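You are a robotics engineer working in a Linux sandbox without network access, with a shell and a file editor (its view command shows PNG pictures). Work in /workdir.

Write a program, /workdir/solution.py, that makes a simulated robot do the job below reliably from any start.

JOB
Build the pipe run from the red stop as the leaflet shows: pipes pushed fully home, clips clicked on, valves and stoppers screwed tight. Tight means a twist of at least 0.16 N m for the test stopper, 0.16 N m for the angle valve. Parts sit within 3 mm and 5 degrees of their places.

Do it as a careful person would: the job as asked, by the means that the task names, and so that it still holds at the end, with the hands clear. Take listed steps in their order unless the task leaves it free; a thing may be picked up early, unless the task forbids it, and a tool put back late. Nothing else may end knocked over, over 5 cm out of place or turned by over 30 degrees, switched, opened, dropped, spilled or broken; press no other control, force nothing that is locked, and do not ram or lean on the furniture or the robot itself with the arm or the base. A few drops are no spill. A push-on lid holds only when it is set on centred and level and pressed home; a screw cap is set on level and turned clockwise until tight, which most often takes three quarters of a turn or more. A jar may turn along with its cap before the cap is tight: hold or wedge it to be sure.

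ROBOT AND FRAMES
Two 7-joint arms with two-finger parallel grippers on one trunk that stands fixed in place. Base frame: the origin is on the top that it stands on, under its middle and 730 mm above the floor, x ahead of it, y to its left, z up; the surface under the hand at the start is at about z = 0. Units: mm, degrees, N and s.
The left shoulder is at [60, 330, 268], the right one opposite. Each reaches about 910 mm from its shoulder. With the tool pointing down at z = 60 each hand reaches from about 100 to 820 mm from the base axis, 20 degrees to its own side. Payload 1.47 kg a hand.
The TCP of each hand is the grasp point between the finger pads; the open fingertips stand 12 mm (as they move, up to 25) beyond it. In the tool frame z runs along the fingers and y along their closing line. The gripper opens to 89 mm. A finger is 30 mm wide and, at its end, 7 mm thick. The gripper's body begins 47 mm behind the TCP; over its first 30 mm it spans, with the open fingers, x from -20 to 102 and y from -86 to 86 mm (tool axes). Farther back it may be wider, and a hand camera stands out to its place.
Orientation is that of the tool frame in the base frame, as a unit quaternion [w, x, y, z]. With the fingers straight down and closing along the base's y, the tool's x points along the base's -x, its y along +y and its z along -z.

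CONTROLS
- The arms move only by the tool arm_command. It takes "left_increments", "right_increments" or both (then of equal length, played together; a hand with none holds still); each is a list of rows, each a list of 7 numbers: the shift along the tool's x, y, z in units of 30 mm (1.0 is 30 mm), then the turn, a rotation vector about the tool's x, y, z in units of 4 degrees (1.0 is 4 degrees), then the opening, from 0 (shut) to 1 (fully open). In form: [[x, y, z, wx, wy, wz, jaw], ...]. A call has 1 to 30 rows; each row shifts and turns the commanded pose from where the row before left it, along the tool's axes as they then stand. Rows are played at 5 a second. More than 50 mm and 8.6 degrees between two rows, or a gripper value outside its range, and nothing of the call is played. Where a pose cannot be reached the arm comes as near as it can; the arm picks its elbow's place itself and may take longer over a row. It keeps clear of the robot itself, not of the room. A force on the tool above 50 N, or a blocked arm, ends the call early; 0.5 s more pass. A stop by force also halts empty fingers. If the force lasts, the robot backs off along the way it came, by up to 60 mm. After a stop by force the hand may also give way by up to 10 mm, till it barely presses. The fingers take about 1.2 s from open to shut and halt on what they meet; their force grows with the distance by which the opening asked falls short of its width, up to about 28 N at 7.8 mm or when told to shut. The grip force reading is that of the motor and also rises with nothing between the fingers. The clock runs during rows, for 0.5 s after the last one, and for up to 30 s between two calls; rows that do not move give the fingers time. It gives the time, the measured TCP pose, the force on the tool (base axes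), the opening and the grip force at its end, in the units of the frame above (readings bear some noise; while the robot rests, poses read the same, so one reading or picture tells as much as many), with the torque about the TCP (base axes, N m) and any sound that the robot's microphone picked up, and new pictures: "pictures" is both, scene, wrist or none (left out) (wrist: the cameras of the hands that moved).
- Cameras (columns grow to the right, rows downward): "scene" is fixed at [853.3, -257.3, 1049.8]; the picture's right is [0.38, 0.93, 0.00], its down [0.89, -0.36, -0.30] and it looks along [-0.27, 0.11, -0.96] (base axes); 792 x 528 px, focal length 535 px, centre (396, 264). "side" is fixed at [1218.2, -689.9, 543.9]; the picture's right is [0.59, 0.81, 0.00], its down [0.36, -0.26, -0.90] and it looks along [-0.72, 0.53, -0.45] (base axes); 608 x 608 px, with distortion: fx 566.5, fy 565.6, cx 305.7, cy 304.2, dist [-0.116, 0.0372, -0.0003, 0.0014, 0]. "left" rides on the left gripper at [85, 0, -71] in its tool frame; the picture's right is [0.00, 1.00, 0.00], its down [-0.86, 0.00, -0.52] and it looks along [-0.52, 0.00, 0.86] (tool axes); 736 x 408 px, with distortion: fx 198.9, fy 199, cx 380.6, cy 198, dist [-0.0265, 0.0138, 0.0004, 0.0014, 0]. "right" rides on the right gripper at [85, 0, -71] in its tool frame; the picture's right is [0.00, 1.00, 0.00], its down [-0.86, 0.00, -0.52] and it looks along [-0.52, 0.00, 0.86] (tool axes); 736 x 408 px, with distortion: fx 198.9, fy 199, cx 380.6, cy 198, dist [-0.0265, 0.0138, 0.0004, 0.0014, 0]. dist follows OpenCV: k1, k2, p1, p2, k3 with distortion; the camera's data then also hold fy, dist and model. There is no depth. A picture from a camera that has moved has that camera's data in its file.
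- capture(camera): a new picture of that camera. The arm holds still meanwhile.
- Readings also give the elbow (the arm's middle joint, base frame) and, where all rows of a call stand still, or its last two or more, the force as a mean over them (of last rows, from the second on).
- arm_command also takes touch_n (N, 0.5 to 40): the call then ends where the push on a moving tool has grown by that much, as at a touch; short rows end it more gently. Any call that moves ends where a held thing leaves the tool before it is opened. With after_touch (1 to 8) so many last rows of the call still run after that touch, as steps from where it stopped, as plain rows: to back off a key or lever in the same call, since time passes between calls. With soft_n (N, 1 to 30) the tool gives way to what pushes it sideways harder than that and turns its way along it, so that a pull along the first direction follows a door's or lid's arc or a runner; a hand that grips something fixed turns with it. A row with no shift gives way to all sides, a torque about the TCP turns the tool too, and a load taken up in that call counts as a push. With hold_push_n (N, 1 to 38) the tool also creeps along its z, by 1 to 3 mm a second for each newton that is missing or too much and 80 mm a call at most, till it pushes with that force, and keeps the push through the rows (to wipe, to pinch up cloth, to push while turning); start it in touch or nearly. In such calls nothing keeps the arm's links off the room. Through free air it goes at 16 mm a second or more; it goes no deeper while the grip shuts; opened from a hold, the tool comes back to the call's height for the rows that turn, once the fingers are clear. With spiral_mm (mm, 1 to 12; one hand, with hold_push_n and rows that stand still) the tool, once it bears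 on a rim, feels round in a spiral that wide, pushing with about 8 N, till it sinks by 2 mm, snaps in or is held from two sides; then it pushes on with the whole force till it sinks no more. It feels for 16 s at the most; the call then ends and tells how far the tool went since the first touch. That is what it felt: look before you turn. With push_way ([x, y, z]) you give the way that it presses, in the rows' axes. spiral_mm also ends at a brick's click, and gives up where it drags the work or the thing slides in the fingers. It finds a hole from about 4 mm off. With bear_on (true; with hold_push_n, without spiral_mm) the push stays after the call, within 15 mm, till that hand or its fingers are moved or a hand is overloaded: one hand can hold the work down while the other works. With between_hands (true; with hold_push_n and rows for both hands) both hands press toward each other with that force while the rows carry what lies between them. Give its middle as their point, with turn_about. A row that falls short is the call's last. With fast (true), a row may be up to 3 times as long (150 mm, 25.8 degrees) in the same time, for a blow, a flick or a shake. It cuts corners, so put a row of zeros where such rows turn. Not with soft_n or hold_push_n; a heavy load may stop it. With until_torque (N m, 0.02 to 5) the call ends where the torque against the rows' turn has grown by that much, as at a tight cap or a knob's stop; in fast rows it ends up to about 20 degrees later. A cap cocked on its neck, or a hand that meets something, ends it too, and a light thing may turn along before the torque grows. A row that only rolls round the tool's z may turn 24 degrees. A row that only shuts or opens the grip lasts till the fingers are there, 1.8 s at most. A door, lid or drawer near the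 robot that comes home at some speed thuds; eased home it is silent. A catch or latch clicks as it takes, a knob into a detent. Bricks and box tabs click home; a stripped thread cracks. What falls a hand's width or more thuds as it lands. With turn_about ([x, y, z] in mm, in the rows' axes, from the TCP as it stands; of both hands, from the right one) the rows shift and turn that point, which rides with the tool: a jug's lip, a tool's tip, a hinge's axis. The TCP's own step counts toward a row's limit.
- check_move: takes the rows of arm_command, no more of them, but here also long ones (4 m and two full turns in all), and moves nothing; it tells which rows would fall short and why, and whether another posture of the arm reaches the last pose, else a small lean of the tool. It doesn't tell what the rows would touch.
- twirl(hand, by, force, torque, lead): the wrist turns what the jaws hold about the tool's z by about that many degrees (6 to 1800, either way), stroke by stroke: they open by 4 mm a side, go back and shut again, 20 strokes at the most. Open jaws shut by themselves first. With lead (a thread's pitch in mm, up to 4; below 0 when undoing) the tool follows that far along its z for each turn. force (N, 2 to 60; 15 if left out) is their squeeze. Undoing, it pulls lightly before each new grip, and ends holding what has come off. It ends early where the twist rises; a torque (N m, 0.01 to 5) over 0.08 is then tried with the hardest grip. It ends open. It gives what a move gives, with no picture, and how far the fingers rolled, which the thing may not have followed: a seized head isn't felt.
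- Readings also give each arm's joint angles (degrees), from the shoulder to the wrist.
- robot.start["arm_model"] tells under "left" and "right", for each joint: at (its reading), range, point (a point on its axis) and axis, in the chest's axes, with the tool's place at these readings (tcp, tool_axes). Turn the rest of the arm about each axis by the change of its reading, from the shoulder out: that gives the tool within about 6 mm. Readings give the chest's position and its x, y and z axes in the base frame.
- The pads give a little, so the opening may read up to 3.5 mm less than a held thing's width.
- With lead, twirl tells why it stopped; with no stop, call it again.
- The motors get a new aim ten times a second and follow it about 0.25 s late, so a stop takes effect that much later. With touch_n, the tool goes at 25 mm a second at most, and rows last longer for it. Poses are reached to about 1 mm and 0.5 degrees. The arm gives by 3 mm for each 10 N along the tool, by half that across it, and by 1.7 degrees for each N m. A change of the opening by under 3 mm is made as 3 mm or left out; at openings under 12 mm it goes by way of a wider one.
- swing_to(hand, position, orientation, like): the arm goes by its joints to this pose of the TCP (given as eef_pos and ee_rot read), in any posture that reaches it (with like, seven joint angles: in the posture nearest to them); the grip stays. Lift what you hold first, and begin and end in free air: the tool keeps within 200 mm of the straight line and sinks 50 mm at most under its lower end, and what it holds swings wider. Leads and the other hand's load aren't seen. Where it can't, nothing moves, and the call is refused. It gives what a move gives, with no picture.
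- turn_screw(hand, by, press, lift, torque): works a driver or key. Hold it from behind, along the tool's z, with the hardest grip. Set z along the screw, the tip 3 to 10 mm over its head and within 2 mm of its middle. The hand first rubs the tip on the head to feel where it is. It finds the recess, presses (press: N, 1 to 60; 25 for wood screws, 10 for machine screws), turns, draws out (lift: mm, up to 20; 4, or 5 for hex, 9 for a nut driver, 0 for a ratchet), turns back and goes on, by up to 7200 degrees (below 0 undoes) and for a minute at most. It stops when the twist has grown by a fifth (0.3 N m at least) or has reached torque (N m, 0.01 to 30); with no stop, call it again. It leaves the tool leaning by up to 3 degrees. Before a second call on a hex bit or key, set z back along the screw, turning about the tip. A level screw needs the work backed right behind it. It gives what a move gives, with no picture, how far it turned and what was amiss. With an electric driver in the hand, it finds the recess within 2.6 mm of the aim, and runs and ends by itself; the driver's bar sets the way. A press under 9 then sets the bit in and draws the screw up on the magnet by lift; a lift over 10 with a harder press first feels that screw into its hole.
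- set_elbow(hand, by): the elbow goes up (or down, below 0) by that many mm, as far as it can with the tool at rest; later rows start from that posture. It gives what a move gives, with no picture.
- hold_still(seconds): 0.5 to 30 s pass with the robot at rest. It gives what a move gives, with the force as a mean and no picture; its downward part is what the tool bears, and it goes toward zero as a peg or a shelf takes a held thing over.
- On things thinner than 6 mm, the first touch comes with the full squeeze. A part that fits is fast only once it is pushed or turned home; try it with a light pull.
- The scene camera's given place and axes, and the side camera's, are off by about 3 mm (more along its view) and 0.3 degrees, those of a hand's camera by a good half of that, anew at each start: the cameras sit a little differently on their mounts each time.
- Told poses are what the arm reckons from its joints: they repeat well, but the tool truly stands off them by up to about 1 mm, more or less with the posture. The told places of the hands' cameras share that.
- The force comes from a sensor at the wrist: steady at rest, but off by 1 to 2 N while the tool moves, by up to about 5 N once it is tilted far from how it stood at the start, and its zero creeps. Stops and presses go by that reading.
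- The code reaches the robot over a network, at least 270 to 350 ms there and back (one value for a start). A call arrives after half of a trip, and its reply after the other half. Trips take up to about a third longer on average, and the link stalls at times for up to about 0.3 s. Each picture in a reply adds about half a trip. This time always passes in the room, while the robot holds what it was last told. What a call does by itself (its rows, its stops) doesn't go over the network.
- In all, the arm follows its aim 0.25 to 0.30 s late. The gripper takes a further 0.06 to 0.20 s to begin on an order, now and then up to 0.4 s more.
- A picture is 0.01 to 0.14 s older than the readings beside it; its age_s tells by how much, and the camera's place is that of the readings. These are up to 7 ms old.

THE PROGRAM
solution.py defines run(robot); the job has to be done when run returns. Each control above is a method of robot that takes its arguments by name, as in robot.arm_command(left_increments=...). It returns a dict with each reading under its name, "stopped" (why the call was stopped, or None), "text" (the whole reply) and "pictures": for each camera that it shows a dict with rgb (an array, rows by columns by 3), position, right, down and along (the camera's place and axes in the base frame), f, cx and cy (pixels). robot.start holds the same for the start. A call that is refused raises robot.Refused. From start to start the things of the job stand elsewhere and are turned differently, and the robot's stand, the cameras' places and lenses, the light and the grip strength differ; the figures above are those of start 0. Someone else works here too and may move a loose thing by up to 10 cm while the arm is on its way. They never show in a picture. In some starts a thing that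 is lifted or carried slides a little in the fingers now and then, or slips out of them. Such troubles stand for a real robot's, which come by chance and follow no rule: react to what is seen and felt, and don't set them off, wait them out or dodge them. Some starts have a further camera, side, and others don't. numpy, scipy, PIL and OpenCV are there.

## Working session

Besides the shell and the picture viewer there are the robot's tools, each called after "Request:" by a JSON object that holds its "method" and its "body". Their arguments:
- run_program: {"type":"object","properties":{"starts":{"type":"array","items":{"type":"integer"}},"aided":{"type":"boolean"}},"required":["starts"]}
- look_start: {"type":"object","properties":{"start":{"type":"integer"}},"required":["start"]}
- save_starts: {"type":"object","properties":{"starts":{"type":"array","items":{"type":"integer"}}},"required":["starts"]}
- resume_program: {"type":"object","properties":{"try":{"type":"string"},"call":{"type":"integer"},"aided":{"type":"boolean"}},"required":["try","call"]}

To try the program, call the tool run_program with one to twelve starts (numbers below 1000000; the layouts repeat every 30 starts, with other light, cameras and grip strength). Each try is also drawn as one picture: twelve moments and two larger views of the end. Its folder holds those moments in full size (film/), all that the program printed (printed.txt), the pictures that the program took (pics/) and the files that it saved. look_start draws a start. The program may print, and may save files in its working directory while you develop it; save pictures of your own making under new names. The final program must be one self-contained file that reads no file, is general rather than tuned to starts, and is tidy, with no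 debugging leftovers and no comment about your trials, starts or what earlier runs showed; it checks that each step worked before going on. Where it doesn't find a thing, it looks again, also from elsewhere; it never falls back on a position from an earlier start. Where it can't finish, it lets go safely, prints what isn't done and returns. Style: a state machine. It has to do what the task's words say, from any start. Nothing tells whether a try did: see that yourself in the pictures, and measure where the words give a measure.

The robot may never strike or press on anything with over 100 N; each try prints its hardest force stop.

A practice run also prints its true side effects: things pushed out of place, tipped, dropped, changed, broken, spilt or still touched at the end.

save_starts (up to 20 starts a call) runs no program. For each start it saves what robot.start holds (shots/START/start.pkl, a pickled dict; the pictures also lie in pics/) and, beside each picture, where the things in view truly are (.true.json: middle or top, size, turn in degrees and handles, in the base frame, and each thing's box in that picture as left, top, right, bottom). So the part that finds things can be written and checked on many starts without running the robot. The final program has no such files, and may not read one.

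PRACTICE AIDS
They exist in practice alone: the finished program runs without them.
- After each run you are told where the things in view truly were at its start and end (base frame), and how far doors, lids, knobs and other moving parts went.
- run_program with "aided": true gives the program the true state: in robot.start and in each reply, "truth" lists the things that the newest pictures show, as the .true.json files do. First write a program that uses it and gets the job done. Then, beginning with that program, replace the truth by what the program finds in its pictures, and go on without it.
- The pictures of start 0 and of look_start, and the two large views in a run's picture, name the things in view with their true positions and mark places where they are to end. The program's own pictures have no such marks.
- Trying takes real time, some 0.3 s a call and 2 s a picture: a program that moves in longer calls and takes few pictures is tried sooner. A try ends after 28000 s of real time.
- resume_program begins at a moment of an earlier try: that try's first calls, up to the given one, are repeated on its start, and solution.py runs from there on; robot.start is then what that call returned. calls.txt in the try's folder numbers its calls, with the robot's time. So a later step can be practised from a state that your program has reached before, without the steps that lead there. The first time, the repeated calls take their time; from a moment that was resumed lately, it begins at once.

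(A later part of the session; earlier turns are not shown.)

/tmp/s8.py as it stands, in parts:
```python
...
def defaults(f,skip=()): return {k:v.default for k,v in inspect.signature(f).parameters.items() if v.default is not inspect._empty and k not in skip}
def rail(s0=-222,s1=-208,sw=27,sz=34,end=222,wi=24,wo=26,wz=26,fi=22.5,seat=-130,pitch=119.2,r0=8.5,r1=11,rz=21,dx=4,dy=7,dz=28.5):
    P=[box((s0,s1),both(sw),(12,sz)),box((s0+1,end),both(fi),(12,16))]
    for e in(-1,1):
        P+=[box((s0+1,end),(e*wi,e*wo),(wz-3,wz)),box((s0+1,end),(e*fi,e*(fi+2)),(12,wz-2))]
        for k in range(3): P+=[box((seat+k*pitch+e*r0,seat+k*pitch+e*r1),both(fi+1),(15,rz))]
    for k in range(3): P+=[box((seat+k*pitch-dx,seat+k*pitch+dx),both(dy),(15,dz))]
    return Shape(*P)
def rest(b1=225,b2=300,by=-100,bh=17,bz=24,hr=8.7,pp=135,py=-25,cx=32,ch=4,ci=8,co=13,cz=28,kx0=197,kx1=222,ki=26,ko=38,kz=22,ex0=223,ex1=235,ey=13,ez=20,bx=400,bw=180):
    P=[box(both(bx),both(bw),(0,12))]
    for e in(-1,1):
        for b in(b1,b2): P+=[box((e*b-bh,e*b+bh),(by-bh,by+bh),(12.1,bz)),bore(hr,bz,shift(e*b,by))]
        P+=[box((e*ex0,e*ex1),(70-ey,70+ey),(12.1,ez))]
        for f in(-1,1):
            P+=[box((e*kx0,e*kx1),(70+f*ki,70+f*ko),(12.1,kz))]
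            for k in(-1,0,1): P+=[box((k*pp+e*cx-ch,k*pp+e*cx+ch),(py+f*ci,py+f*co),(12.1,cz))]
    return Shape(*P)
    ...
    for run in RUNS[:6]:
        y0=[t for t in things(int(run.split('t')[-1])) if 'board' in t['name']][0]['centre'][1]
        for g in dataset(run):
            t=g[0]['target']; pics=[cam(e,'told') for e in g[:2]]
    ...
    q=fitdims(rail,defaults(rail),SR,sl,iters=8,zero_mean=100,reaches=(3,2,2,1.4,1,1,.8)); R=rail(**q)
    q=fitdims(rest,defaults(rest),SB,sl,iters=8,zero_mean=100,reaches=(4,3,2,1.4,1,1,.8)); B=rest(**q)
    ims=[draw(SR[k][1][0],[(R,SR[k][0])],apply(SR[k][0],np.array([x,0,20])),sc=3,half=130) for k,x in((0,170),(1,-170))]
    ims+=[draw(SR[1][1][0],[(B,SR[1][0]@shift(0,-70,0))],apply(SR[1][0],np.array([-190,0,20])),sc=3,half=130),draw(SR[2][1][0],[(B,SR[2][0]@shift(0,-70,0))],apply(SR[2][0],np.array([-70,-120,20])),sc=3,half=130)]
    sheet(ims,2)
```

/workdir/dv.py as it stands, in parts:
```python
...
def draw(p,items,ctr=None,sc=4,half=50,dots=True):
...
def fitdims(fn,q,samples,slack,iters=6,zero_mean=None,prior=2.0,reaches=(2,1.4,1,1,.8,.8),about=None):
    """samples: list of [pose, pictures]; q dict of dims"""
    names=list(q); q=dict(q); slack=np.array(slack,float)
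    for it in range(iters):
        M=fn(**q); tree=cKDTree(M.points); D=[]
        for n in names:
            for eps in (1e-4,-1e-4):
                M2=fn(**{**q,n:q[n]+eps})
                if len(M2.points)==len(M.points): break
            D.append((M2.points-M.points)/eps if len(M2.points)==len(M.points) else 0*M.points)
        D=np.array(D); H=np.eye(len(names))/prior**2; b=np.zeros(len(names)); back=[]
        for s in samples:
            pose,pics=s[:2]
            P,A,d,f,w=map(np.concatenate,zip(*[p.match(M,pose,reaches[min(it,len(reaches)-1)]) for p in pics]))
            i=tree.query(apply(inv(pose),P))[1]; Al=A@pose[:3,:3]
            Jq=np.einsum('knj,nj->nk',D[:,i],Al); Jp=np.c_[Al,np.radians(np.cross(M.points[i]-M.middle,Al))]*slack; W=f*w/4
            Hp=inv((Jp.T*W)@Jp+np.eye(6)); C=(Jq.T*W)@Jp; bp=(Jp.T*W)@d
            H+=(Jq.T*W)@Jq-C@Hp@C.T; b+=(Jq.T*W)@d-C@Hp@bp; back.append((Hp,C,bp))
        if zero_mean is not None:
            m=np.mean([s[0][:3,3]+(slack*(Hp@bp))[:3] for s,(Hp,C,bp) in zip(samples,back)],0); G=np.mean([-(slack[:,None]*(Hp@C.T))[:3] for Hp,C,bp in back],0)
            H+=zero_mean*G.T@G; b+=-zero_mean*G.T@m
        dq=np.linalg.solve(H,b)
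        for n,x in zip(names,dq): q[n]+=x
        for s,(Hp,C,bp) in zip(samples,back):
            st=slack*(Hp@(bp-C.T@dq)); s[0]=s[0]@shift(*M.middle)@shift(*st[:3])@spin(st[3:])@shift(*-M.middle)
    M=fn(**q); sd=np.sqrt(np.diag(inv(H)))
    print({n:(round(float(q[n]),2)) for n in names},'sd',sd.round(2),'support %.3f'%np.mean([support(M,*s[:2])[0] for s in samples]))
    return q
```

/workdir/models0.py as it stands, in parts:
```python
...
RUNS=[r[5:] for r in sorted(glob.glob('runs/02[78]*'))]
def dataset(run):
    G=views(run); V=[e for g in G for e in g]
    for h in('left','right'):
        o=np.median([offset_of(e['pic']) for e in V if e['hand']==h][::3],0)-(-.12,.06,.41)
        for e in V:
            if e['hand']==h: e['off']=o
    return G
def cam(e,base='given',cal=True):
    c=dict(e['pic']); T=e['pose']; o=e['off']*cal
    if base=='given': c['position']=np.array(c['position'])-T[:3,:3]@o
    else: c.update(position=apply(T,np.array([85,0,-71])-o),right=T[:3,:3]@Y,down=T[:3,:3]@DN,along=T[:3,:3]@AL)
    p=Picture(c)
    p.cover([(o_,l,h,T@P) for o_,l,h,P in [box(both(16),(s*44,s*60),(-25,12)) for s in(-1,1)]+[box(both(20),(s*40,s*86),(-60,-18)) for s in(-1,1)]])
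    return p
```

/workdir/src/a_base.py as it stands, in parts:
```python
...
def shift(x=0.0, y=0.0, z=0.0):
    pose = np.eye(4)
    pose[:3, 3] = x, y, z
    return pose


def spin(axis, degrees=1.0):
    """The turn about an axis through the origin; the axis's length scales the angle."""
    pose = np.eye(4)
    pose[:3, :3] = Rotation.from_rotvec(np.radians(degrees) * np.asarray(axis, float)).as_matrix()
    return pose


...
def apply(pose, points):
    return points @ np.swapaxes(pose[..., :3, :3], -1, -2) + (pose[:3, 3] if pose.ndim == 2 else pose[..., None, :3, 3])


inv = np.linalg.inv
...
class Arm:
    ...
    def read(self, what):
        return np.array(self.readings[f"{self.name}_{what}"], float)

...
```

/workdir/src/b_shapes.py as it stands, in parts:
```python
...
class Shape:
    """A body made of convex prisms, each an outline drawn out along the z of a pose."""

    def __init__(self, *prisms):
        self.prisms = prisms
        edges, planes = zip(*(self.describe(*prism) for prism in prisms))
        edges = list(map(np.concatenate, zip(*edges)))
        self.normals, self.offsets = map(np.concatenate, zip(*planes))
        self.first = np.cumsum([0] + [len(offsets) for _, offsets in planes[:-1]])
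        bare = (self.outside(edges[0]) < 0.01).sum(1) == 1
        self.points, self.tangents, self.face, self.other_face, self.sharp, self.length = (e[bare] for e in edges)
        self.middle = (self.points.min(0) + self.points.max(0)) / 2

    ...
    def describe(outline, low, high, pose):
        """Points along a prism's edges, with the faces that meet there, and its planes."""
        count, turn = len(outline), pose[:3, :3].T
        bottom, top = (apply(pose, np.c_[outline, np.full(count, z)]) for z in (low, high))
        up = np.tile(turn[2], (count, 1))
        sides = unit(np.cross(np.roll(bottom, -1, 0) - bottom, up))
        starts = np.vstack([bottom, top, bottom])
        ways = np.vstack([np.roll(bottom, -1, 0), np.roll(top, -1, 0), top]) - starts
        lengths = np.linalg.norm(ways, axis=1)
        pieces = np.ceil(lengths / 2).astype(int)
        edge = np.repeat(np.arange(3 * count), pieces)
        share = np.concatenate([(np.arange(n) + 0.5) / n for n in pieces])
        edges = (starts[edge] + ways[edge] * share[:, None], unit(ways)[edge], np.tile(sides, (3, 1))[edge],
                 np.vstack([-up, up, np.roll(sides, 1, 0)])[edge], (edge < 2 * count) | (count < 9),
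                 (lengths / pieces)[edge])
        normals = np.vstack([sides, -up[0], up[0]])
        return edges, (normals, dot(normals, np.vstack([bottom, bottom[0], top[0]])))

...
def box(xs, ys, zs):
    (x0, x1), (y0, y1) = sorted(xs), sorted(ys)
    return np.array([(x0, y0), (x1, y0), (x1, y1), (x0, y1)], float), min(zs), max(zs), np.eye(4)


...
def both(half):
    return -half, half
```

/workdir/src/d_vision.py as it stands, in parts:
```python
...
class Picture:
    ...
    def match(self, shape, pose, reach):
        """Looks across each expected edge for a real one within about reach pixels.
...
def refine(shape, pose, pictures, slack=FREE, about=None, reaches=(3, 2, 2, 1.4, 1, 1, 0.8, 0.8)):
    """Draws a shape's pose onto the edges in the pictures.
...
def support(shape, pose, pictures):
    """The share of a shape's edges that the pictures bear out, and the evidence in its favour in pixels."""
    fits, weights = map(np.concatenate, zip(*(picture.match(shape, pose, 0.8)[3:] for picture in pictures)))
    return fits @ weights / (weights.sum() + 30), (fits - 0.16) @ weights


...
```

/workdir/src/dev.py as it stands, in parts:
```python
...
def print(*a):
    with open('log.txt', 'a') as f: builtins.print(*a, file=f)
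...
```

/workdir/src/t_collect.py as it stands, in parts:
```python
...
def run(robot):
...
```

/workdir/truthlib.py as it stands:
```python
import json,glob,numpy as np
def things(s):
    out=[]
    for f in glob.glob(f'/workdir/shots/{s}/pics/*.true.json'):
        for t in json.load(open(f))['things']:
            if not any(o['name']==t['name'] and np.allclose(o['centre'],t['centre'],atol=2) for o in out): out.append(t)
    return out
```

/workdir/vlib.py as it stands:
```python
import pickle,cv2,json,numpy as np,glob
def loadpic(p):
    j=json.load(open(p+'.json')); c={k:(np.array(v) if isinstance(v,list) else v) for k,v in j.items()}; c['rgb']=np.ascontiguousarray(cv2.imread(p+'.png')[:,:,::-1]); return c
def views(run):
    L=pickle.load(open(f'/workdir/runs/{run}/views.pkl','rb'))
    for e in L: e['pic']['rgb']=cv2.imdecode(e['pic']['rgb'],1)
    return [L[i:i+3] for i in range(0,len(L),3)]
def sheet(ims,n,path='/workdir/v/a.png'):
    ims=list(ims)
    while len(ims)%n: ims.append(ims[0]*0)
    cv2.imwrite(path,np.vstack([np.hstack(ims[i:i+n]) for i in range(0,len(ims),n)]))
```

View /workdir/v/a.png

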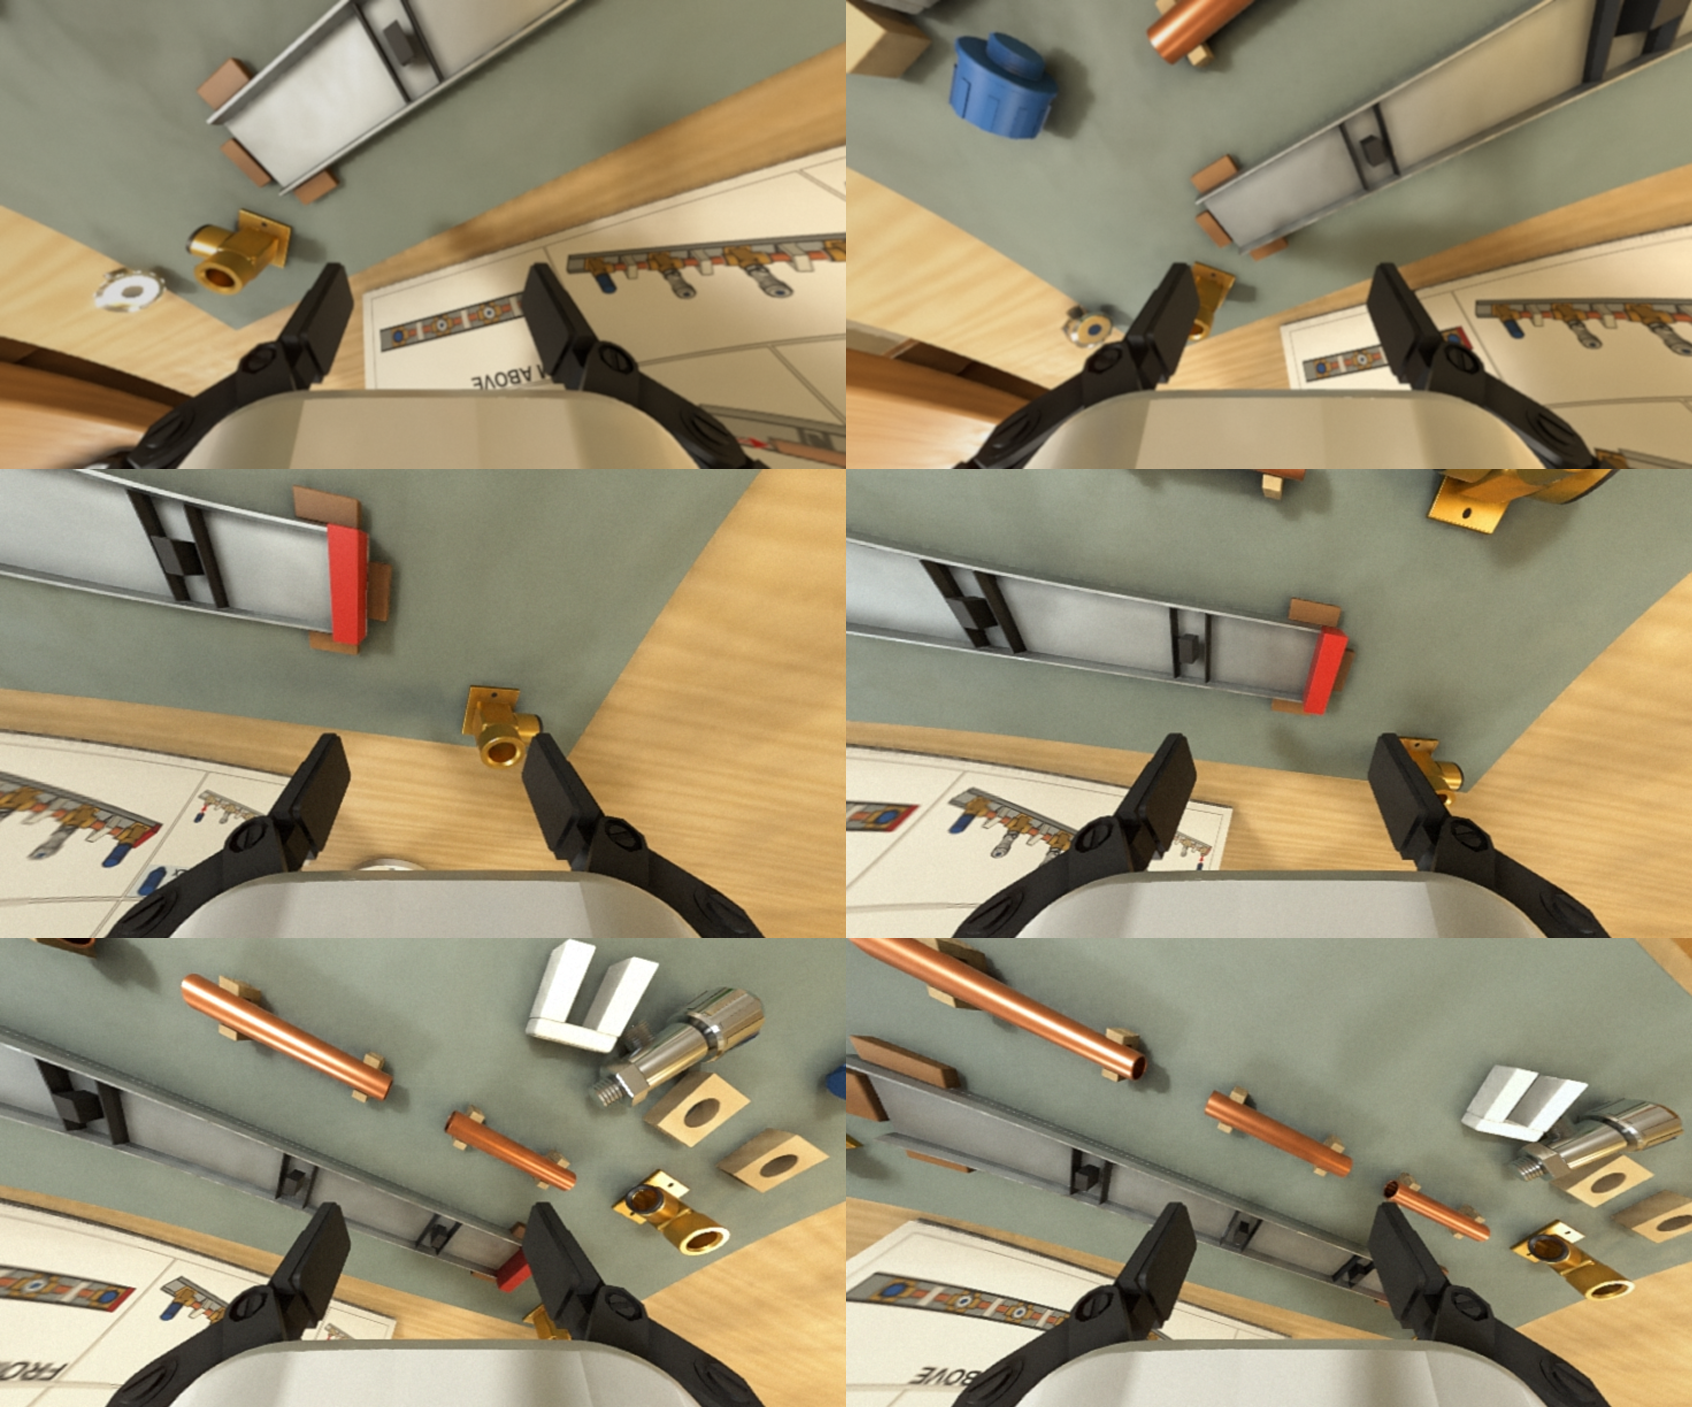

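```bash
cd /workdir && python3 - <<'E'
s=open('/tmp/s8.py').read()
s=s.replace("        y0=[t for t in things(int(run.split('t')[-1])) if 'board' in t['name']][0]['centre'][1]\n        for g in dataset(run):","        G=dataset(run); y0=[g[0]['target']['centre'][1] for g in G if g[0]['target']['name']=='pipe'][0]\n        for g in G:")
open('/tmp/s8.py','w').write(s)
E
time python3 /tmp/s8.py
```

```text
Traceback (most recent call last):
  File "/tmp/s8.py", line 32, in <module>
    q=fitdims(rail,defaults(rail),SR,sl,iters=8,zero_mean=100,reaches=(3,2,2,1.4,1,1,.8)); R=rail(**q)
  File "/workdir/dv.py", line 31, in fitdims
    P,A,d,f,w=map(np.concatenate,zip(*[p.match(M,pose,reaches[min(it,len(reaches)-1)]) for p in pics]))
                                       ~~~~~~~^^^^^^^^^^^^^^^^^^^^^^^^^^^^^^^^^^^^^^^^
  File "<string>", line 345, in match
  File "<string>", line 338, in expect
  File "<string>", line 297, in sample
ValueError: cannot reshape array of size 0 into shape (0,newaxis,2)

real	0m35.202s
user	0m45.739s
sys	0m2.963s
```

```bash
cd /workdir && sed -i 's/names=list(q); q=dict(q); slack/names=list(q); q={k:v+0.013*np.sin(i*1.7+1) for i,(k,v) in enumerate(q.items())}; slack/' dv.py && time python3 /tmp/s8.py
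```

```text
Traceback (most recent call last):
  File "/tmp/s8.py", line 32, in <module>
    q=fitdims(rail,defaults(rail),SR,sl,iters=8,zero_mean=100,reaches=(3,2,2,1.4,1,1,.8)); R=rail(**q)
  File "/workdir/dv.py", line 44, in fitdims
    print({n:(round(float(q[n]),2)) for n in names},'sd',sd.round(2),'support %.3f'%np.mean([support(M,*s[:2])[0] for s in samples]))
                                                                                             ~~~~~~~^^^^^^^^^^
  File "<string>", line 386, in support
  File "<string>", line 386, in <genexpr>
  File "<string>", line 345, in match
  File "<string>", line 338, in expect
  File "<string>", line 297, in sample
ValueError: cannot reshape array of size 0 into shape (0,newaxis,2)

real	0m37.376s
user	0m52.131s
sys	0m2.705s
```

```bash
cd /workdir && sed -i 's|pieces = np.ceil(lengths / 2).astype(int)|pieces = np.int32(lengths / 2.03) + 1|' src/b_shapes.py && time python3 /tmp/s8.py
```

```text
Traceback (most recent call last):
  File "/tmp/s8.py", line 32, in <module>
    q=fitdims(rail,defaults(rail),SR,sl,iters=8,zero_mean=100,reaches=(3,2,2,1.4,1,1,.8)); R=rail(**q)
  File "/workdir/dv.py", line 31, in fitdims
    P,A,d,f,w=map(np.concatenate,zip(*[p.match(M,pose,reaches[min(it,len(reaches)-1)]) for p in pics]))
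                                       ~~~~~~~^^^^^^^^^^^^^^^^^^^^^^^^^^^^^^^^^^^^^^^^
  File "<string>", line 345, in match
  File "<string>", line 338, in expect
  File "<string>", line 297, in sample
ValueError: cannot reshape array of size 0 into shape (0,newaxis,2)

real	0m30.947s
user	0m37.234s
sys	0m2.467s
```

```bash
cd /workdir && cat > /tmp/s9.py <<'E'
import sys; sys.path.insert(0,'/workdir'); sys.path.insert(0,'/tmp')
from s8 import *
q=defaults(rail); q={k:v+0.013*np.sin(i*1.7+1) for i,(k,v) in enumerate(q.items())}
M=rail(**q); print(len(M.points))
for n in q:
    M2=rail(**{**q,n:q[n]+1e-4}); print(n,len(M2.points), np.abs(M2.points-M.points).max()/1e-4 if len(M2.points)==len(M.points) else None,end='; ')
G=dataset(RUNS[0]); y0=[g[0]['target']['centre'][1] for g in G if g[0]['target']['name']=='pipe'][0]
for g in G:
    if g[0]['target']['name'] in('rail','pipe'):
        p=cam(g[0],'told'); r=p.match(M,shift(465,y0,0)@spin(Z,90),3); print([np.abs(x).max() for x in r], np.sort(np.abs(r[2][r[4]>0]))[-5:])
E
python3 /tmp/s9.py
```

```text
2765
s0 2765 1.0000000000331966; s1 2765 1.0000000000331966; sw 2765 0.9999999999976694; sz 2765 1.0000000000331966; end 2765 1.0000000000331966; wi 2765 0.9999999999976694; wo 2765 0.9999999999976694; wz 2765 0.9999999999976694; fi 2765 0.9999999999976694; seat 2765 1.0000000000331966; pitch 2765 2.000000000066393; r0 2765 1.0000000000331966; r1 2765 1.0000000000331966; rz 2765 0.9999999999976694; dx 2765 1.0000000000331966; dy 2765 0.9999999999976694; dz 2765 0.9999999999976694; [np.float64(491.9876291730394), np.float64(0.9998551704752842), np.float64(8000000.0), np.float64(0.9951713681935769), np.float64(5.339678492220135)] [2.73279108 2.73719732 2.78238239 2.81452637 3.49097156]
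[np.float64(491.9876291730394), np.float64(0.9998523389067355), np.float64(6927.0492605047475), np.float64(0.9901383685513603), np.float64(6.618857043262451)] [3.16627841 3.17456865 4.02543835 4.25997694 4.95457117]
[np.float64(491.9876291730394), np.float64(0.9619440405022546), np.float64(15.26472452829267), np.float64(0.9948408321133101), np.float64(6.635546583729813)] [7.37124772 7.41705153 7.4538125  7.75934828 7.76966792]
```

```bash
cd /workdir && python3 - <<'E'
s=open('dv.py').read()
s=s.replace("m=np.mean([s[0][:3,3]+(slack*(Hp@bp))[:3] for s,(Hp,C,bp) in zip(samples,back)],0)","m=np.mean([(inv(p0)@s[0])[:3,3]+(slack*(Hp@bp))[:3] for s,p0,(Hp,C,bp) in zip(samples,P0,back)],0)")
s=s.replace("    for it in range(iters):\n","    P0=[s[0].copy() for s in samples]\n    for it in range(iters):\n")
open('dv.py','w').write(s)
E
time python3 /tmp/s8.py
```

```text
{'s0': -222.49, 's1': -208.93, 'sw': 26.74, 'sz': 34.24, 'end': 222.42, 'wi': 23.77, 'wo': 25.66, 'wz': 24.95, 'fi': 24.0, 'seat': -130.5, 'pitch': 120.14, 'r0': 10.28, 'r1': 10.57, 'rz': 23.5, 'dx': 3.98, 'dy': 7.38, 'dz': 28.92} sd [0.14 0.14 0.08 0.14 0.17 0.02 0.02 0.06 0.03 0.11 0.07 0.04 0.04 0.1  0.06 0.05 0.11] support 0.515
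{'b1': 220.44, 'b2': 300.44, 'by': -99.94, 'bh': 16.92, 'bz': 25.02, 'hr': 8.86, 'pp': 135.27, 'py': -24.95, 'cx': 34.36, 'ch': 3.98, 'ci': 7.93, 'co': 12.39, 'cz': 27.41, 'kx0': 192.41, 'kx1': 222.55, 'ki': 25.9, 'ko': 39.23, 'kz': 18.95, 'ex0': 223.64, 'ex1': 234.96, 'ey': 14.86, 'ez': 18.38, 'bx': 399.67, 'bw': 179.63} sd [0.12 0.13 0.07 0.03 0.07 0.05 0.1  0.06 0.06 0.05 0.05 0.04 0.09 0.2  0.2  0.06 0.05 0.09 0.14 0.13 0.11 0.12 0.14 0.06] support 0.500
real	0m38.605s
user	0m51.512s
sys	0m2.803s
```

View /workdir/v/a.png

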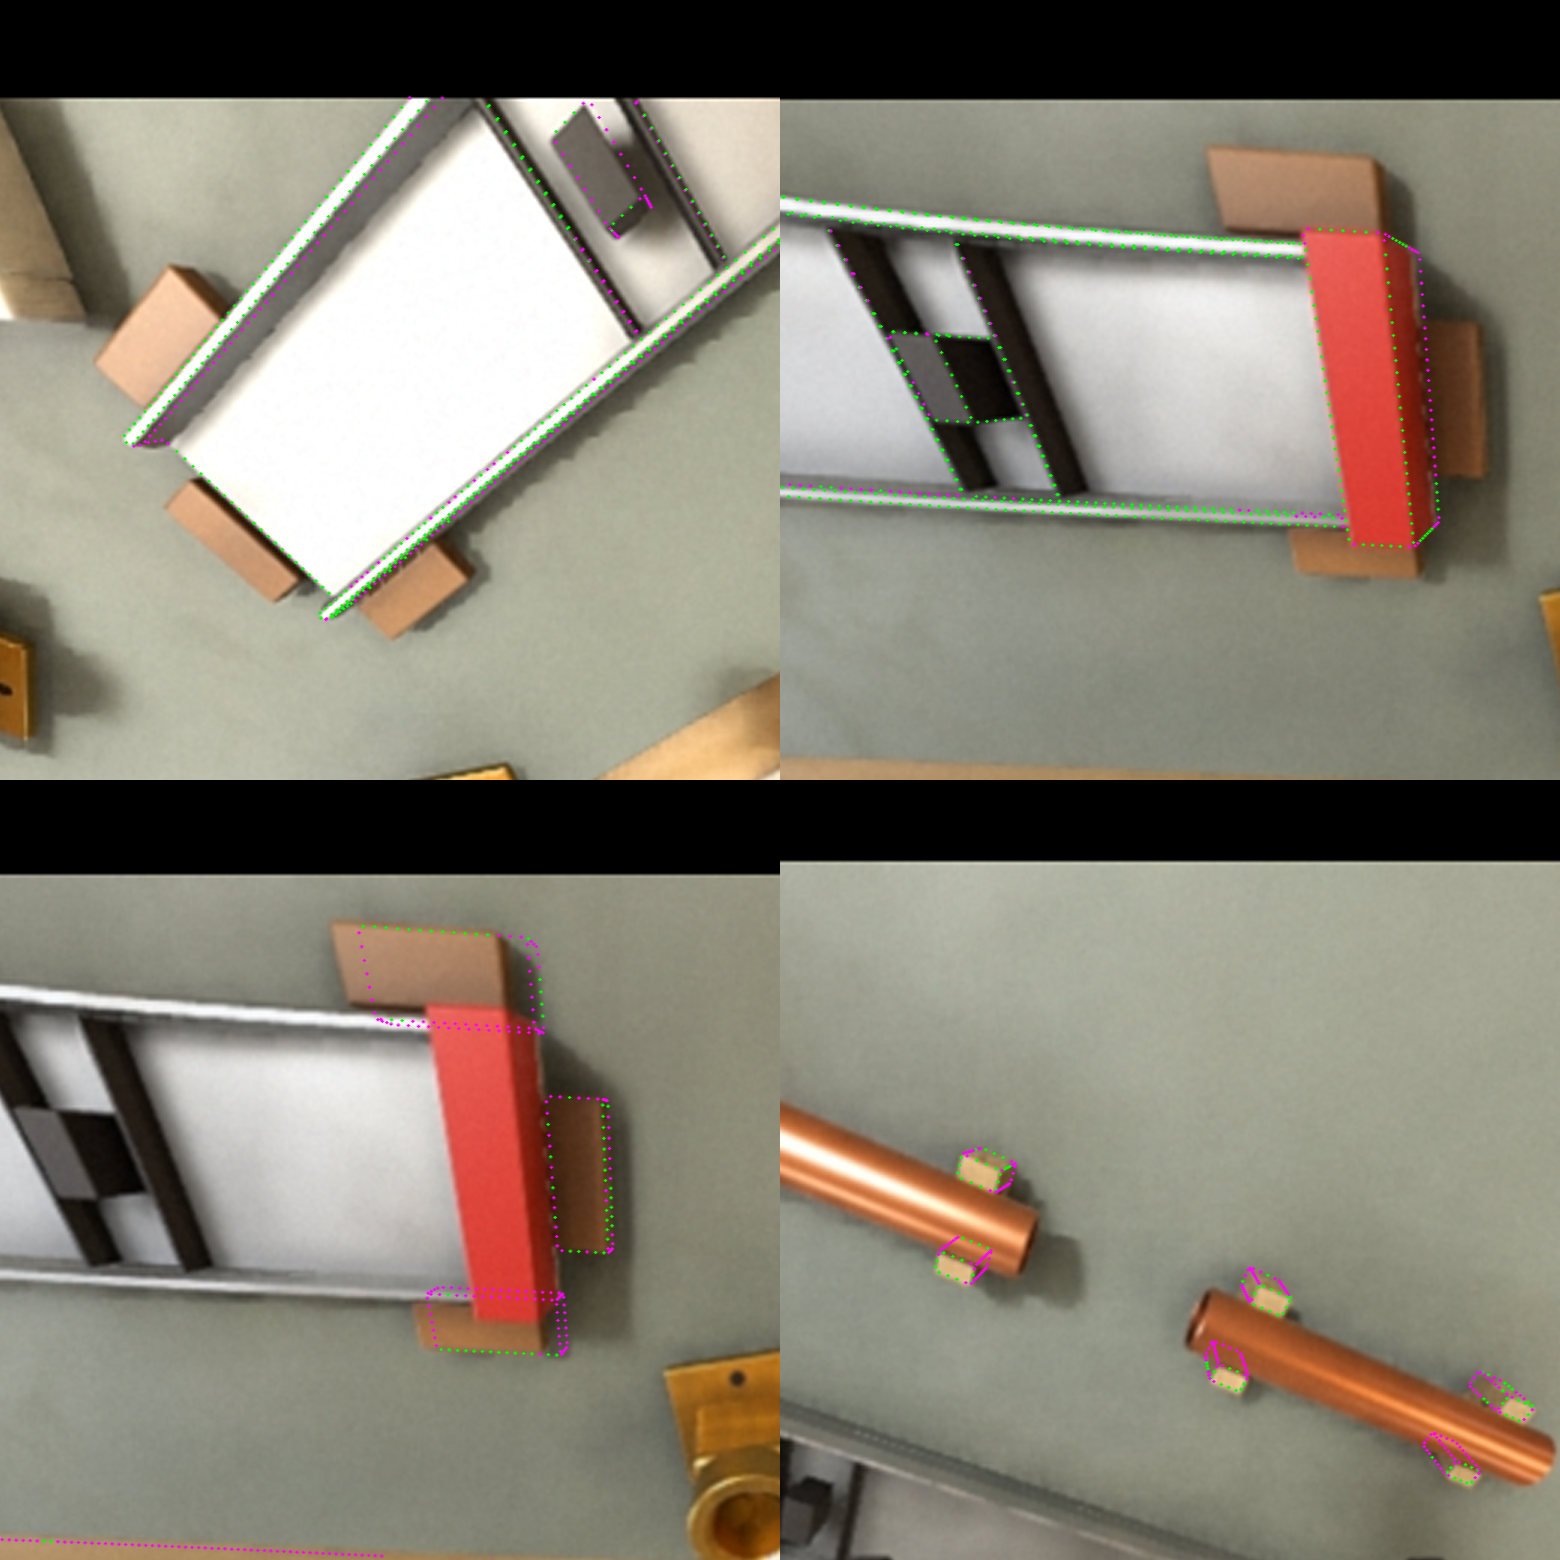

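```bash
cd /workdir && python3 - <<'E'
s=open('/tmp/s8.py').read()
a=s.index('def rail'); b=s.index('def rest')
s=s[:a]+'''def rail(s0=-222.5,s1=-208.7,sw=26.8,sz=34,end=222.4,wi=23.8,wo=25.7,wz=25,fi=22.5,seat=-130.5,pitch=119,r0=9,r1=11,rz=23,dx=4,dy=7.4,dz=28.7):
    P=[box((s0,s1),both(sw),(12,sz)),box((s0+1,end),both(fi),(12,16))]
    for e in(-1,1):
        P+=[box((s0+1,end),(e*wi,e*wo),(16,wz))]
        for k in range(3): P+=[box((seat+k*pitch+e*r0,seat+k*pitch+e*r1),both(fi+1),(16.05,rz))]
    for k in range(3): P+=[box((seat+k*pitch-dx,seat+k*pitch+dx),both(dy),(16.05,dz))]
    return Shape(*P)
'''+s[b:]
s=s.replace('b1=225','b1=220').replace('kx0=197,kx1=222,ki=26,ko=38,kz=22','kx0=187,kx1=217,ki=28,ko=40,kz=18').replace('cx=32','cx=34').replace('ey=13,ez=20','ey=15,ez=18')
s=s.replace("[draw(SR[1][1][0],[(B,SR[1][0]@shift(0,-70,0))],apply(SR[1][0],np.array([-190,0,20])),sc=3,half=130),draw(SR[2][1][0],[(B,SR[2][0]@shift(0,-70,0))],apply(SR[2][0],np.array([-70,-120,20])),sc=3,half=130)]","[draw(SR[1][1][0],[(B,SR[1][0]@shift(0,-70,0))],apply(SR[1][0],np.array([-190,0,20])),sc=3,half=130),draw(SB[-1][1][1],[(B,SB[-1][0])],apply(SB[-1][0],np.array([-260,-100,20])),sc=3,half=130)]")
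s=s.replace("    sheet(ims,2)","    sheet([cv2.resize(i[90:700],None,fx=.8,fy=.8) for i in ims],2)")
open('/tmp/s8.py','w').write(s)
E
time python3 /tmp/s8.py
```

```text
{'s0': -222.11, 's1': -208.65, 'sw': 26.87, 'sz': 32.97, 'end': 222.6, 'wi': 24.05, 'wo': 25.6, 'wz': 22.52, 'fi': 22.17, 'seat': -130.86, 'pitch': 119.78, 'r0': 10.29, 'r1': 10.77, 'rz': 23.28, 'dx': 3.78, 'dy': 7.43, 'dz': 28.12} sd [0.13 0.13 0.08 0.13 0.17 0.02 0.02 0.04 0.02 0.1  0.06 0.03 0.03 0.07 0.06 0.06 0.1 ] support 0.471
{'b1': 220.4, 'b2': 300.4, 'by': -100.03, 'bh': 16.92, 'bz': 25.01, 'hr': 8.86, 'pp': 135.24, 'py': -25.01, 'cx': 34.35, 'ch': 3.97, 'ci': 7.95, 'co': 12.41, 'cz': 27.42, 'kx0': 188.16, 'kx1': 217.56, 'ki': 27.89, 'ko': 39.29, 'kz': 18.75, 'ex0': 223.48, 'ex1': 234.85, 'ey': 14.83, 'ez': 18.48, 'bx': 399.64, 'bw': 179.74} sd [0.11 0.13 0.07 0.03 0.07 0.05 0.09 0.06 0.06 0.05 0.05 0.04 0.09 0.11 0.14 0.05 0.05 0.07 0.13 0.13 0.1  0.12 0.13 0.06] support 0.536
real	0m36.725s
user	0m49.994s
sys	0m1.929s
```

View /workdir/v/a.png

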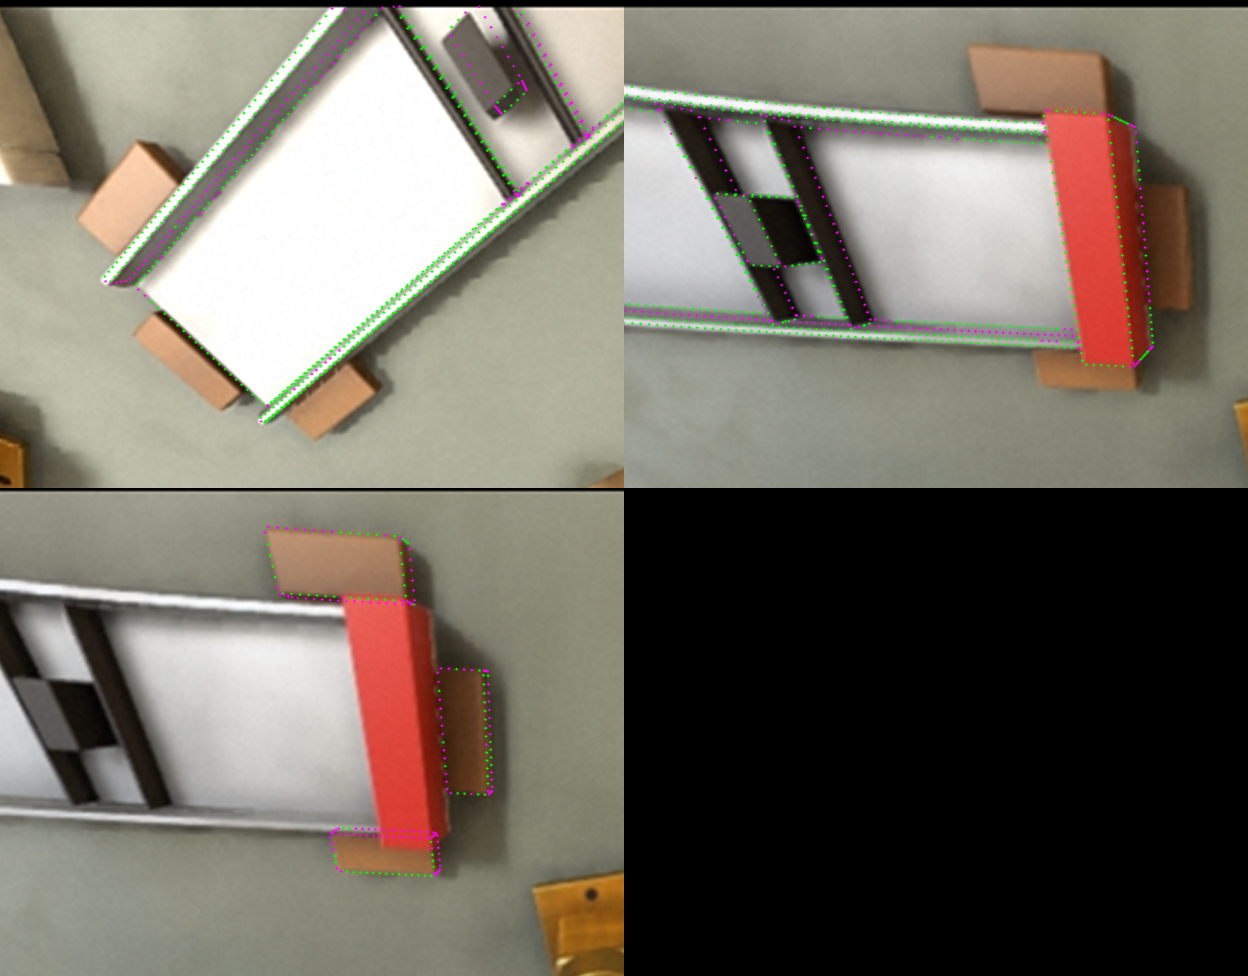

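```bash
cd /workdir && python3 - <<'E'
s=open('src/b_shapes.py').read()
s=s.replace("def __init__(self, *prisms):","def __init__(self, *prisms, creases=True):")
s=s.replace("        self.middle = (self.points","        self.sharp &= creases\n        self.middle = (self.points")
open('src/b_shapes.py','w').write(s)
s=open('/tmp/s8.py').read()
s=s.replace("(16.05,dz))]\n    return Shape(*P)","(16.05,dz))]\n    return Shape(*P,creases=False)")
s=s.replace("P+=[box((s0+1,end),(e*wi,e*wo),(16,wz))]","P+=[box((s0+1,end),(e*wi,e*wo),(wz-.3,wz))]").replace("box((s0+1,end),both(fi),(12,16))]","box((end-1,end),both(20),(15,16))]").replace("both(fi+1)","both(22)").replace(",fi=22.5","")
s=s.replace("q=fitdims(rest","q=0 and fitdims(rest").replace("; B=rest(**q)","").replace("reaches=(3,2,2,1.4,1,1,.8)","reaches=(2,1.4,1,1,.8)")
a=s.index("    ims+=[draw(SR[1][1][0],[(B"); b=s.index("    sheet([")
s=s[:a]+"    ims+=[draw(SR[k][1][j],[(R,SR[k][0])],apply(SR[k][0],np.array([x,0,20])),sc=3,half=130) for k,j,x in((3,1,100),(4,1,-130))]\n    print(np.array([(inv(shift(465,0,0)@spin(Z,90))@s[0])[:3,3] for s in SR]).round(1).T)\n"+s[b:]
open('/tmp/s8.py','w').write(s)
E
time python3 /tmp/s8.py
```

```text
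{'s0': -221.91, 's1': -209.9, 'sw': 26.25, 'sz': 35.22, 'end': 223.82, 'wi': 23.91, 'wo': 25.83, 'wz': 24.13, 'seat': -131.0, 'pitch': 120.14, 'r0': 9.17, 'r1': 11.47, 'rz': 22.11, 'dx': 3.78, 'dy': 7.15, 'dz': 28.91} sd [0.15 0.14 0.1  0.19 0.17 0.02 0.02 0.07 0.1  0.06 0.05 0.04 0.11 0.07 0.06 0.14] support 0.641
[[-122.2 -119.5 -119.5   29.5   30.3   30.8   80.1   80.3   80.3  -20.2  -20.4  -20.4   79.9   80.6   80.6   78.1   80.7   81. ]
 [   0.2   -0.3   -0.     0.9    0.2    0.2   -0.4    0.2   -0.5   -0.     0.7    0.4   -0.3    0.1   -0.3    0.1   -0.     0.6]
 [   1.1   -0.3   -0.3   -0.     0.1    0.7    0.2   -0.5   -0.1    0.4   -0.1   -0.5    1.5   -1.     0.4   -0.9    0.1    0.5]]
real	0m22.977s
user	0m23.086s
sys	0m1.402s
```

View /workdir/v/a.png

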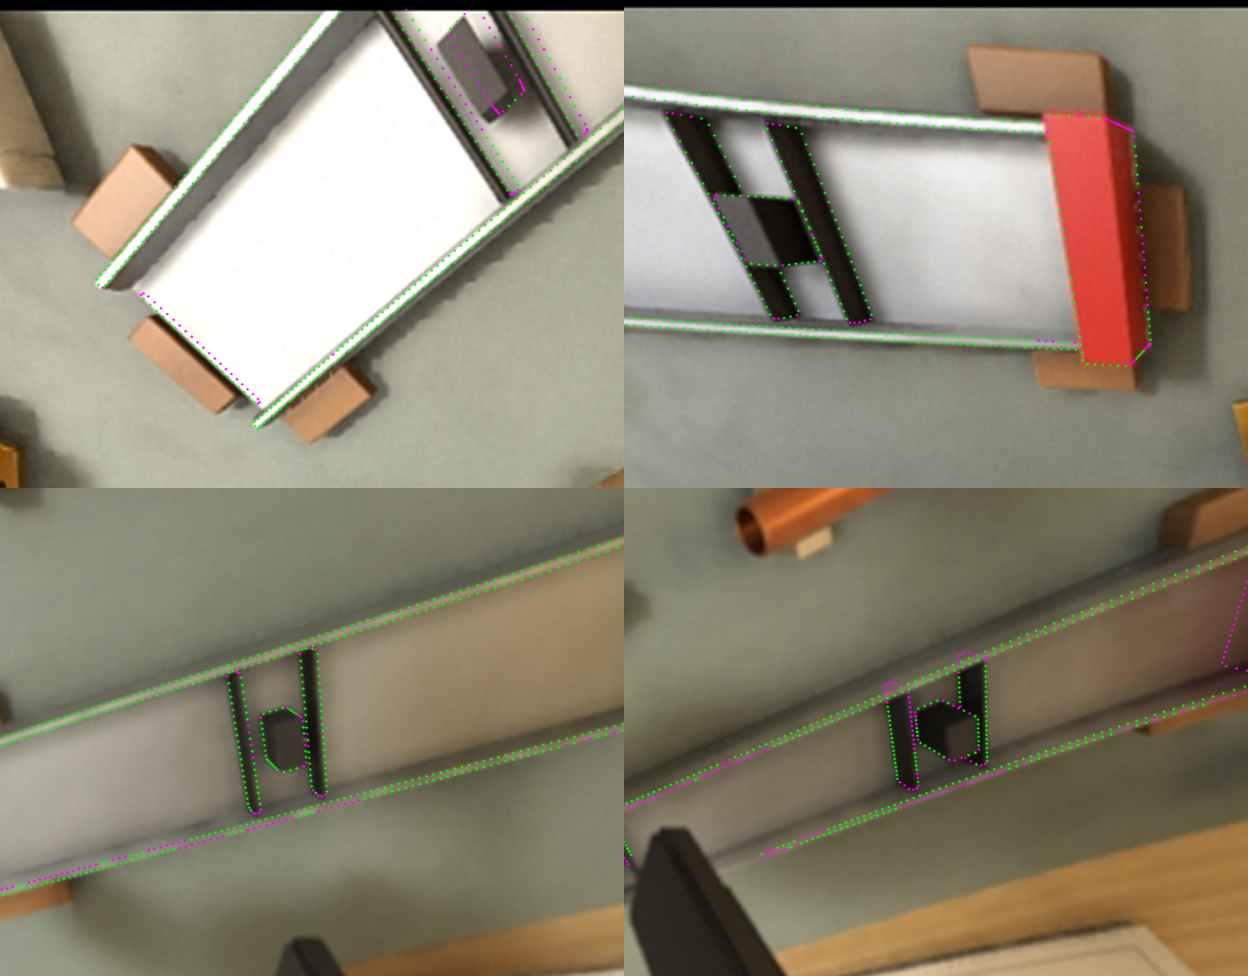

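```bash
cd /workdir && cat > /tmp/s10.py <<'E'
import sys; sys.path.insert(0,'/workdir'); sys.path.insert(0,'/tmp')
from models0 import *
from truthlib import things
import collections
print(collections.Counter((t['name'],tuple(t['size'])) for s in range(30) for t in things(s)))
SEAT=Shape(*[box((e*9.2,e*11.4),both(22),(16,22)) for e in(-1,1)],box(both(3.9),both(7.2),(16,28.7)),creases=False)
STOP=Shape(box(both(7),both(27),(12,34)))
for run in RUNS:
    G=dataset(run); y0=[g[0]['target']['centre'][1] for g in G if g[0]['target']['name']=='pipe'][0]; out=[]
    for g in G:
        t=g[0]['target']
        if t['name'] not in('rail','pipe'): continue
        pics=[cam(e,'told') for e in g]
        for S,x in ((STOP,-215),(SEAT,-131),(SEAT,-11),(SEAT,109)):
            if abs(x+y0-t['centre'][1])>(190 if t['name']=='rail' else 125): continue
            R=[refine(S,shift(465,y0+x+d,0)@spin(Z,90),pics,(3,1,1,.3,.3,.3),reaches=(2,1,1,.8)) for d in(-3,-1,1,3)]; sc=[support(S,p,pics) for p in R]; b=int(np.argmax([s[1] for s in sc]))
            out.append('%s%.1f(%.1f %.2f)'%(t['name'][0],R[b][1,3]-y0,R[b][2,3],sc[b][0]))
    print(run,' '.join(out))
E
python3 /tmp/s10.py
```

```text
Counter({('copper pipe', (95.0, 15.0, 15.0)): 90, ('pipe clip', (16.0, 43.0, 36.0)): 90, ('brass elbow', (48.0, 44.0, 46.0)): 60, ('brass tee', (60.0, 44.0, 46.0)): 60, ('test stopper', (29.0, 29.0, 44.0)): 60, ('angle valve', (30.0, 37.0, 62.0)): 60, ('mounting rail', (444.0, 54.0, 22.0)): 30, ('leaflet', (420.0, 193.0, 265.0)): 17, ('pipe run job board', (800.0, 360.0, 28.0)): 13})
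027_start2 r-10.4(0.4 0.40) r110.1(0.3 0.60) r-215.3(0.1 0.53) r-130.3(-0.1 0.57) r-10.5(0.2 0.66) p-10.3(-0.1 0.55) p109.7(-0.2 0.55)
027_start22 r-10.8(0.7 0.51) r108.8(-0.2 0.48) p-10.8(-0.7 0.48) p109.4(0.3 0.45) r-215.0(0.0 0.54) r-129.9(-0.1 0.55) r-9.9(0.6 0.48)
028_start13 r-10.9(0.1 0.55) r109.5(0.3 0.53) p-10.4(-0.7 0.56) p109.7(0.1 0.54) r-215.2(0.3 0.47) r-130.6(0.7 0.49) r-10.8(0.1 0.44)
028_start14 r-11.0(0.3 0.43) r109.2(0.4 0.58) r-215.8(-0.8 0.52) r-130.8(-0.8 0.52) r-11.6(0.3 0.58) p-11.3(-0.8 0.54) p108.2(0.4 0.52)
028_start24 r-9.4(0.9 0.60) r109.5(-0.4 0.60) p-10.5(-0.9 0.49) p109.2(0.3 0.48) r-215.2(-0.0 0.53) r-130.1(-0.1 0.58) r-9.8(0.2 0.56)
028_start26 r-9.5(0.9 0.48) r109.8(0.3 0.60) p-10.3(-0.2 0.54) p109.2(0.8 0.54) r-214.7(-0.0 0.51) r-129.8(0.0 0.57) r-9.5(0.3 0.59)
028_start29 r-9.9(-0.1 0.43) r110.4(0.0 0.58) r-214.8(0.5 0.53) r-130.0(-0.0 0.57) r-10.5(0.3 0.55) p-10.3(-0.7 0.55) p109.8(0.1 0.52)
028_start5 r-10.1(0.4 0.41) r109.8(-0.4 0.58) r-215.2(-0.4 0.53) r-130.1(-0.2 0.54) r-10.9(0.9 0.59) p-10.0(-0.9 0.53) p109.7(0.4 0.49)
```

```bash
cd /workdir && for r in 016 020 021 024 025; do echo == $r; cat runs/${r}_start1/log.txt runs/${r}_start1/printed.txt 2>/dev/null | grep -E "T (brass|copper|pipe clip|mounting)" | tail -12 | cut -c1-90; done; ls runs/025_start1 runs/016_start1
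```

```text
== 016
== 020
   T pipe clip [699.0, -105.0, 20.0] -85.0 90 [12.0, 28.0]
   T pipe clip [644.0, 112.0, 20.0] 133.0 90 [12.0, 28.0]
   T pipe clip [516.0, 251.0, 119.0] 40.0 90 [111.0, 127.0]
   T pipe clip [699.0, -105.0, 20.0] -85.0 90 [12.0, 28.0]
   T pipe clip [644.0, 112.0, 20.0] 133.0 90 [12.0, 28.0]
   T pipe clip [571.0, 180.0, 30.0] 160.0 0 [12.0, 48.0]
   T pipe clip [699.0, -105.0, 20.0] -85.0 90 [12.0, 28.0]
   T pipe clip [644.0, 112.0, 20.0] 133.0 90 [12.0, 28.0]
   T pipe clip [571.0, 180.0, 30.0] 160.0 0 [12.0, 48.0]
== 021
   T pipe clip [699.0, -105.0, 20.0] -85.0 90 [12.0, 28.0]
   T pipe clip [644.0, 112.0, 20.0] 133.0 90 [12.0, 28.0]
   T pipe clip [468.0, 67.0, 73.0] 91.0 0 [55.0, 91.0]
   T pipe clip [699.0, -105.0, 20.0] -154.0 90 [12.0, 28.0]
   T pipe clip [644.0, 112.0, 20.0] 148.0 90 [12.0, 28.0]
   T pipe clip [467.0, 67.0, 34.0] 90.0 0 [16.0, 52.0]
   T pipe clip [699.0, -105.0, 20.0] -86.0 90 [12.0, 28.0]
   T pipe clip [645.0, 112.0, 20.0] 133.0 90 [12.0, 28.0]
   T pipe clip [467.0, 68.0, 35.0] 90.0 0 [17.0, 53.0]
== 024
   T brass tee [469.0, -113.0, 39.0] 91.0 0 [16.0, 62.0]
   T brass tee [468.0, 6.0, 39.0] 90.0 0 [16.0, 62.0]
== 025
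   T brass elbow [470.0, -227.0, 39.0] 90.0 1 [16.0, 63.0]
   T brass tee [469.0, -113.0, 39.0] 91.0 0 [16.0, 62.0]
   T brass tee [468.0, 10.0, 39.0] 89.0 0 [16.0, 62.0]
   T brass elbow [467.0, 124.0, 39.0] -90.0 0 [16.0, 62.0]
   T brass elbow [470.0, -227.0, 39.0] 90.0 1 [16.0, 63.0]
   T brass tee [469.0, -113.0, 39.0] 91.0 0 [16.0, 62.0]
   T brass tee [467.0, 11.0, 39.0] 92.0 0 [16.0, 62.0]
   T brass elbow [467.0, 125.0, 39.0] -90.0 0 [16.0, 62.0]
   T brass tee [469.0, -113.0, 39.0] 91.0 0 [16.0, 62.0]
   T brass tee [467.0, 11.0, 39.0] 88.0 0 [16.0, 62.0]
runs/016_start1:
block_a_left.pkl
block_b_left.pkl
calls.txt
clip_a_left.pkl
clip_b_left.pkl
film
film.png
pics
printed.txt
solution.py
stop_a_right.pkl
stop_b_right.pkl
valve_a_left.pkl
valve_b_left.pkl

runs/025_start1:
calls.txt
film
film.png
pics
printed.txt
solution.py
```

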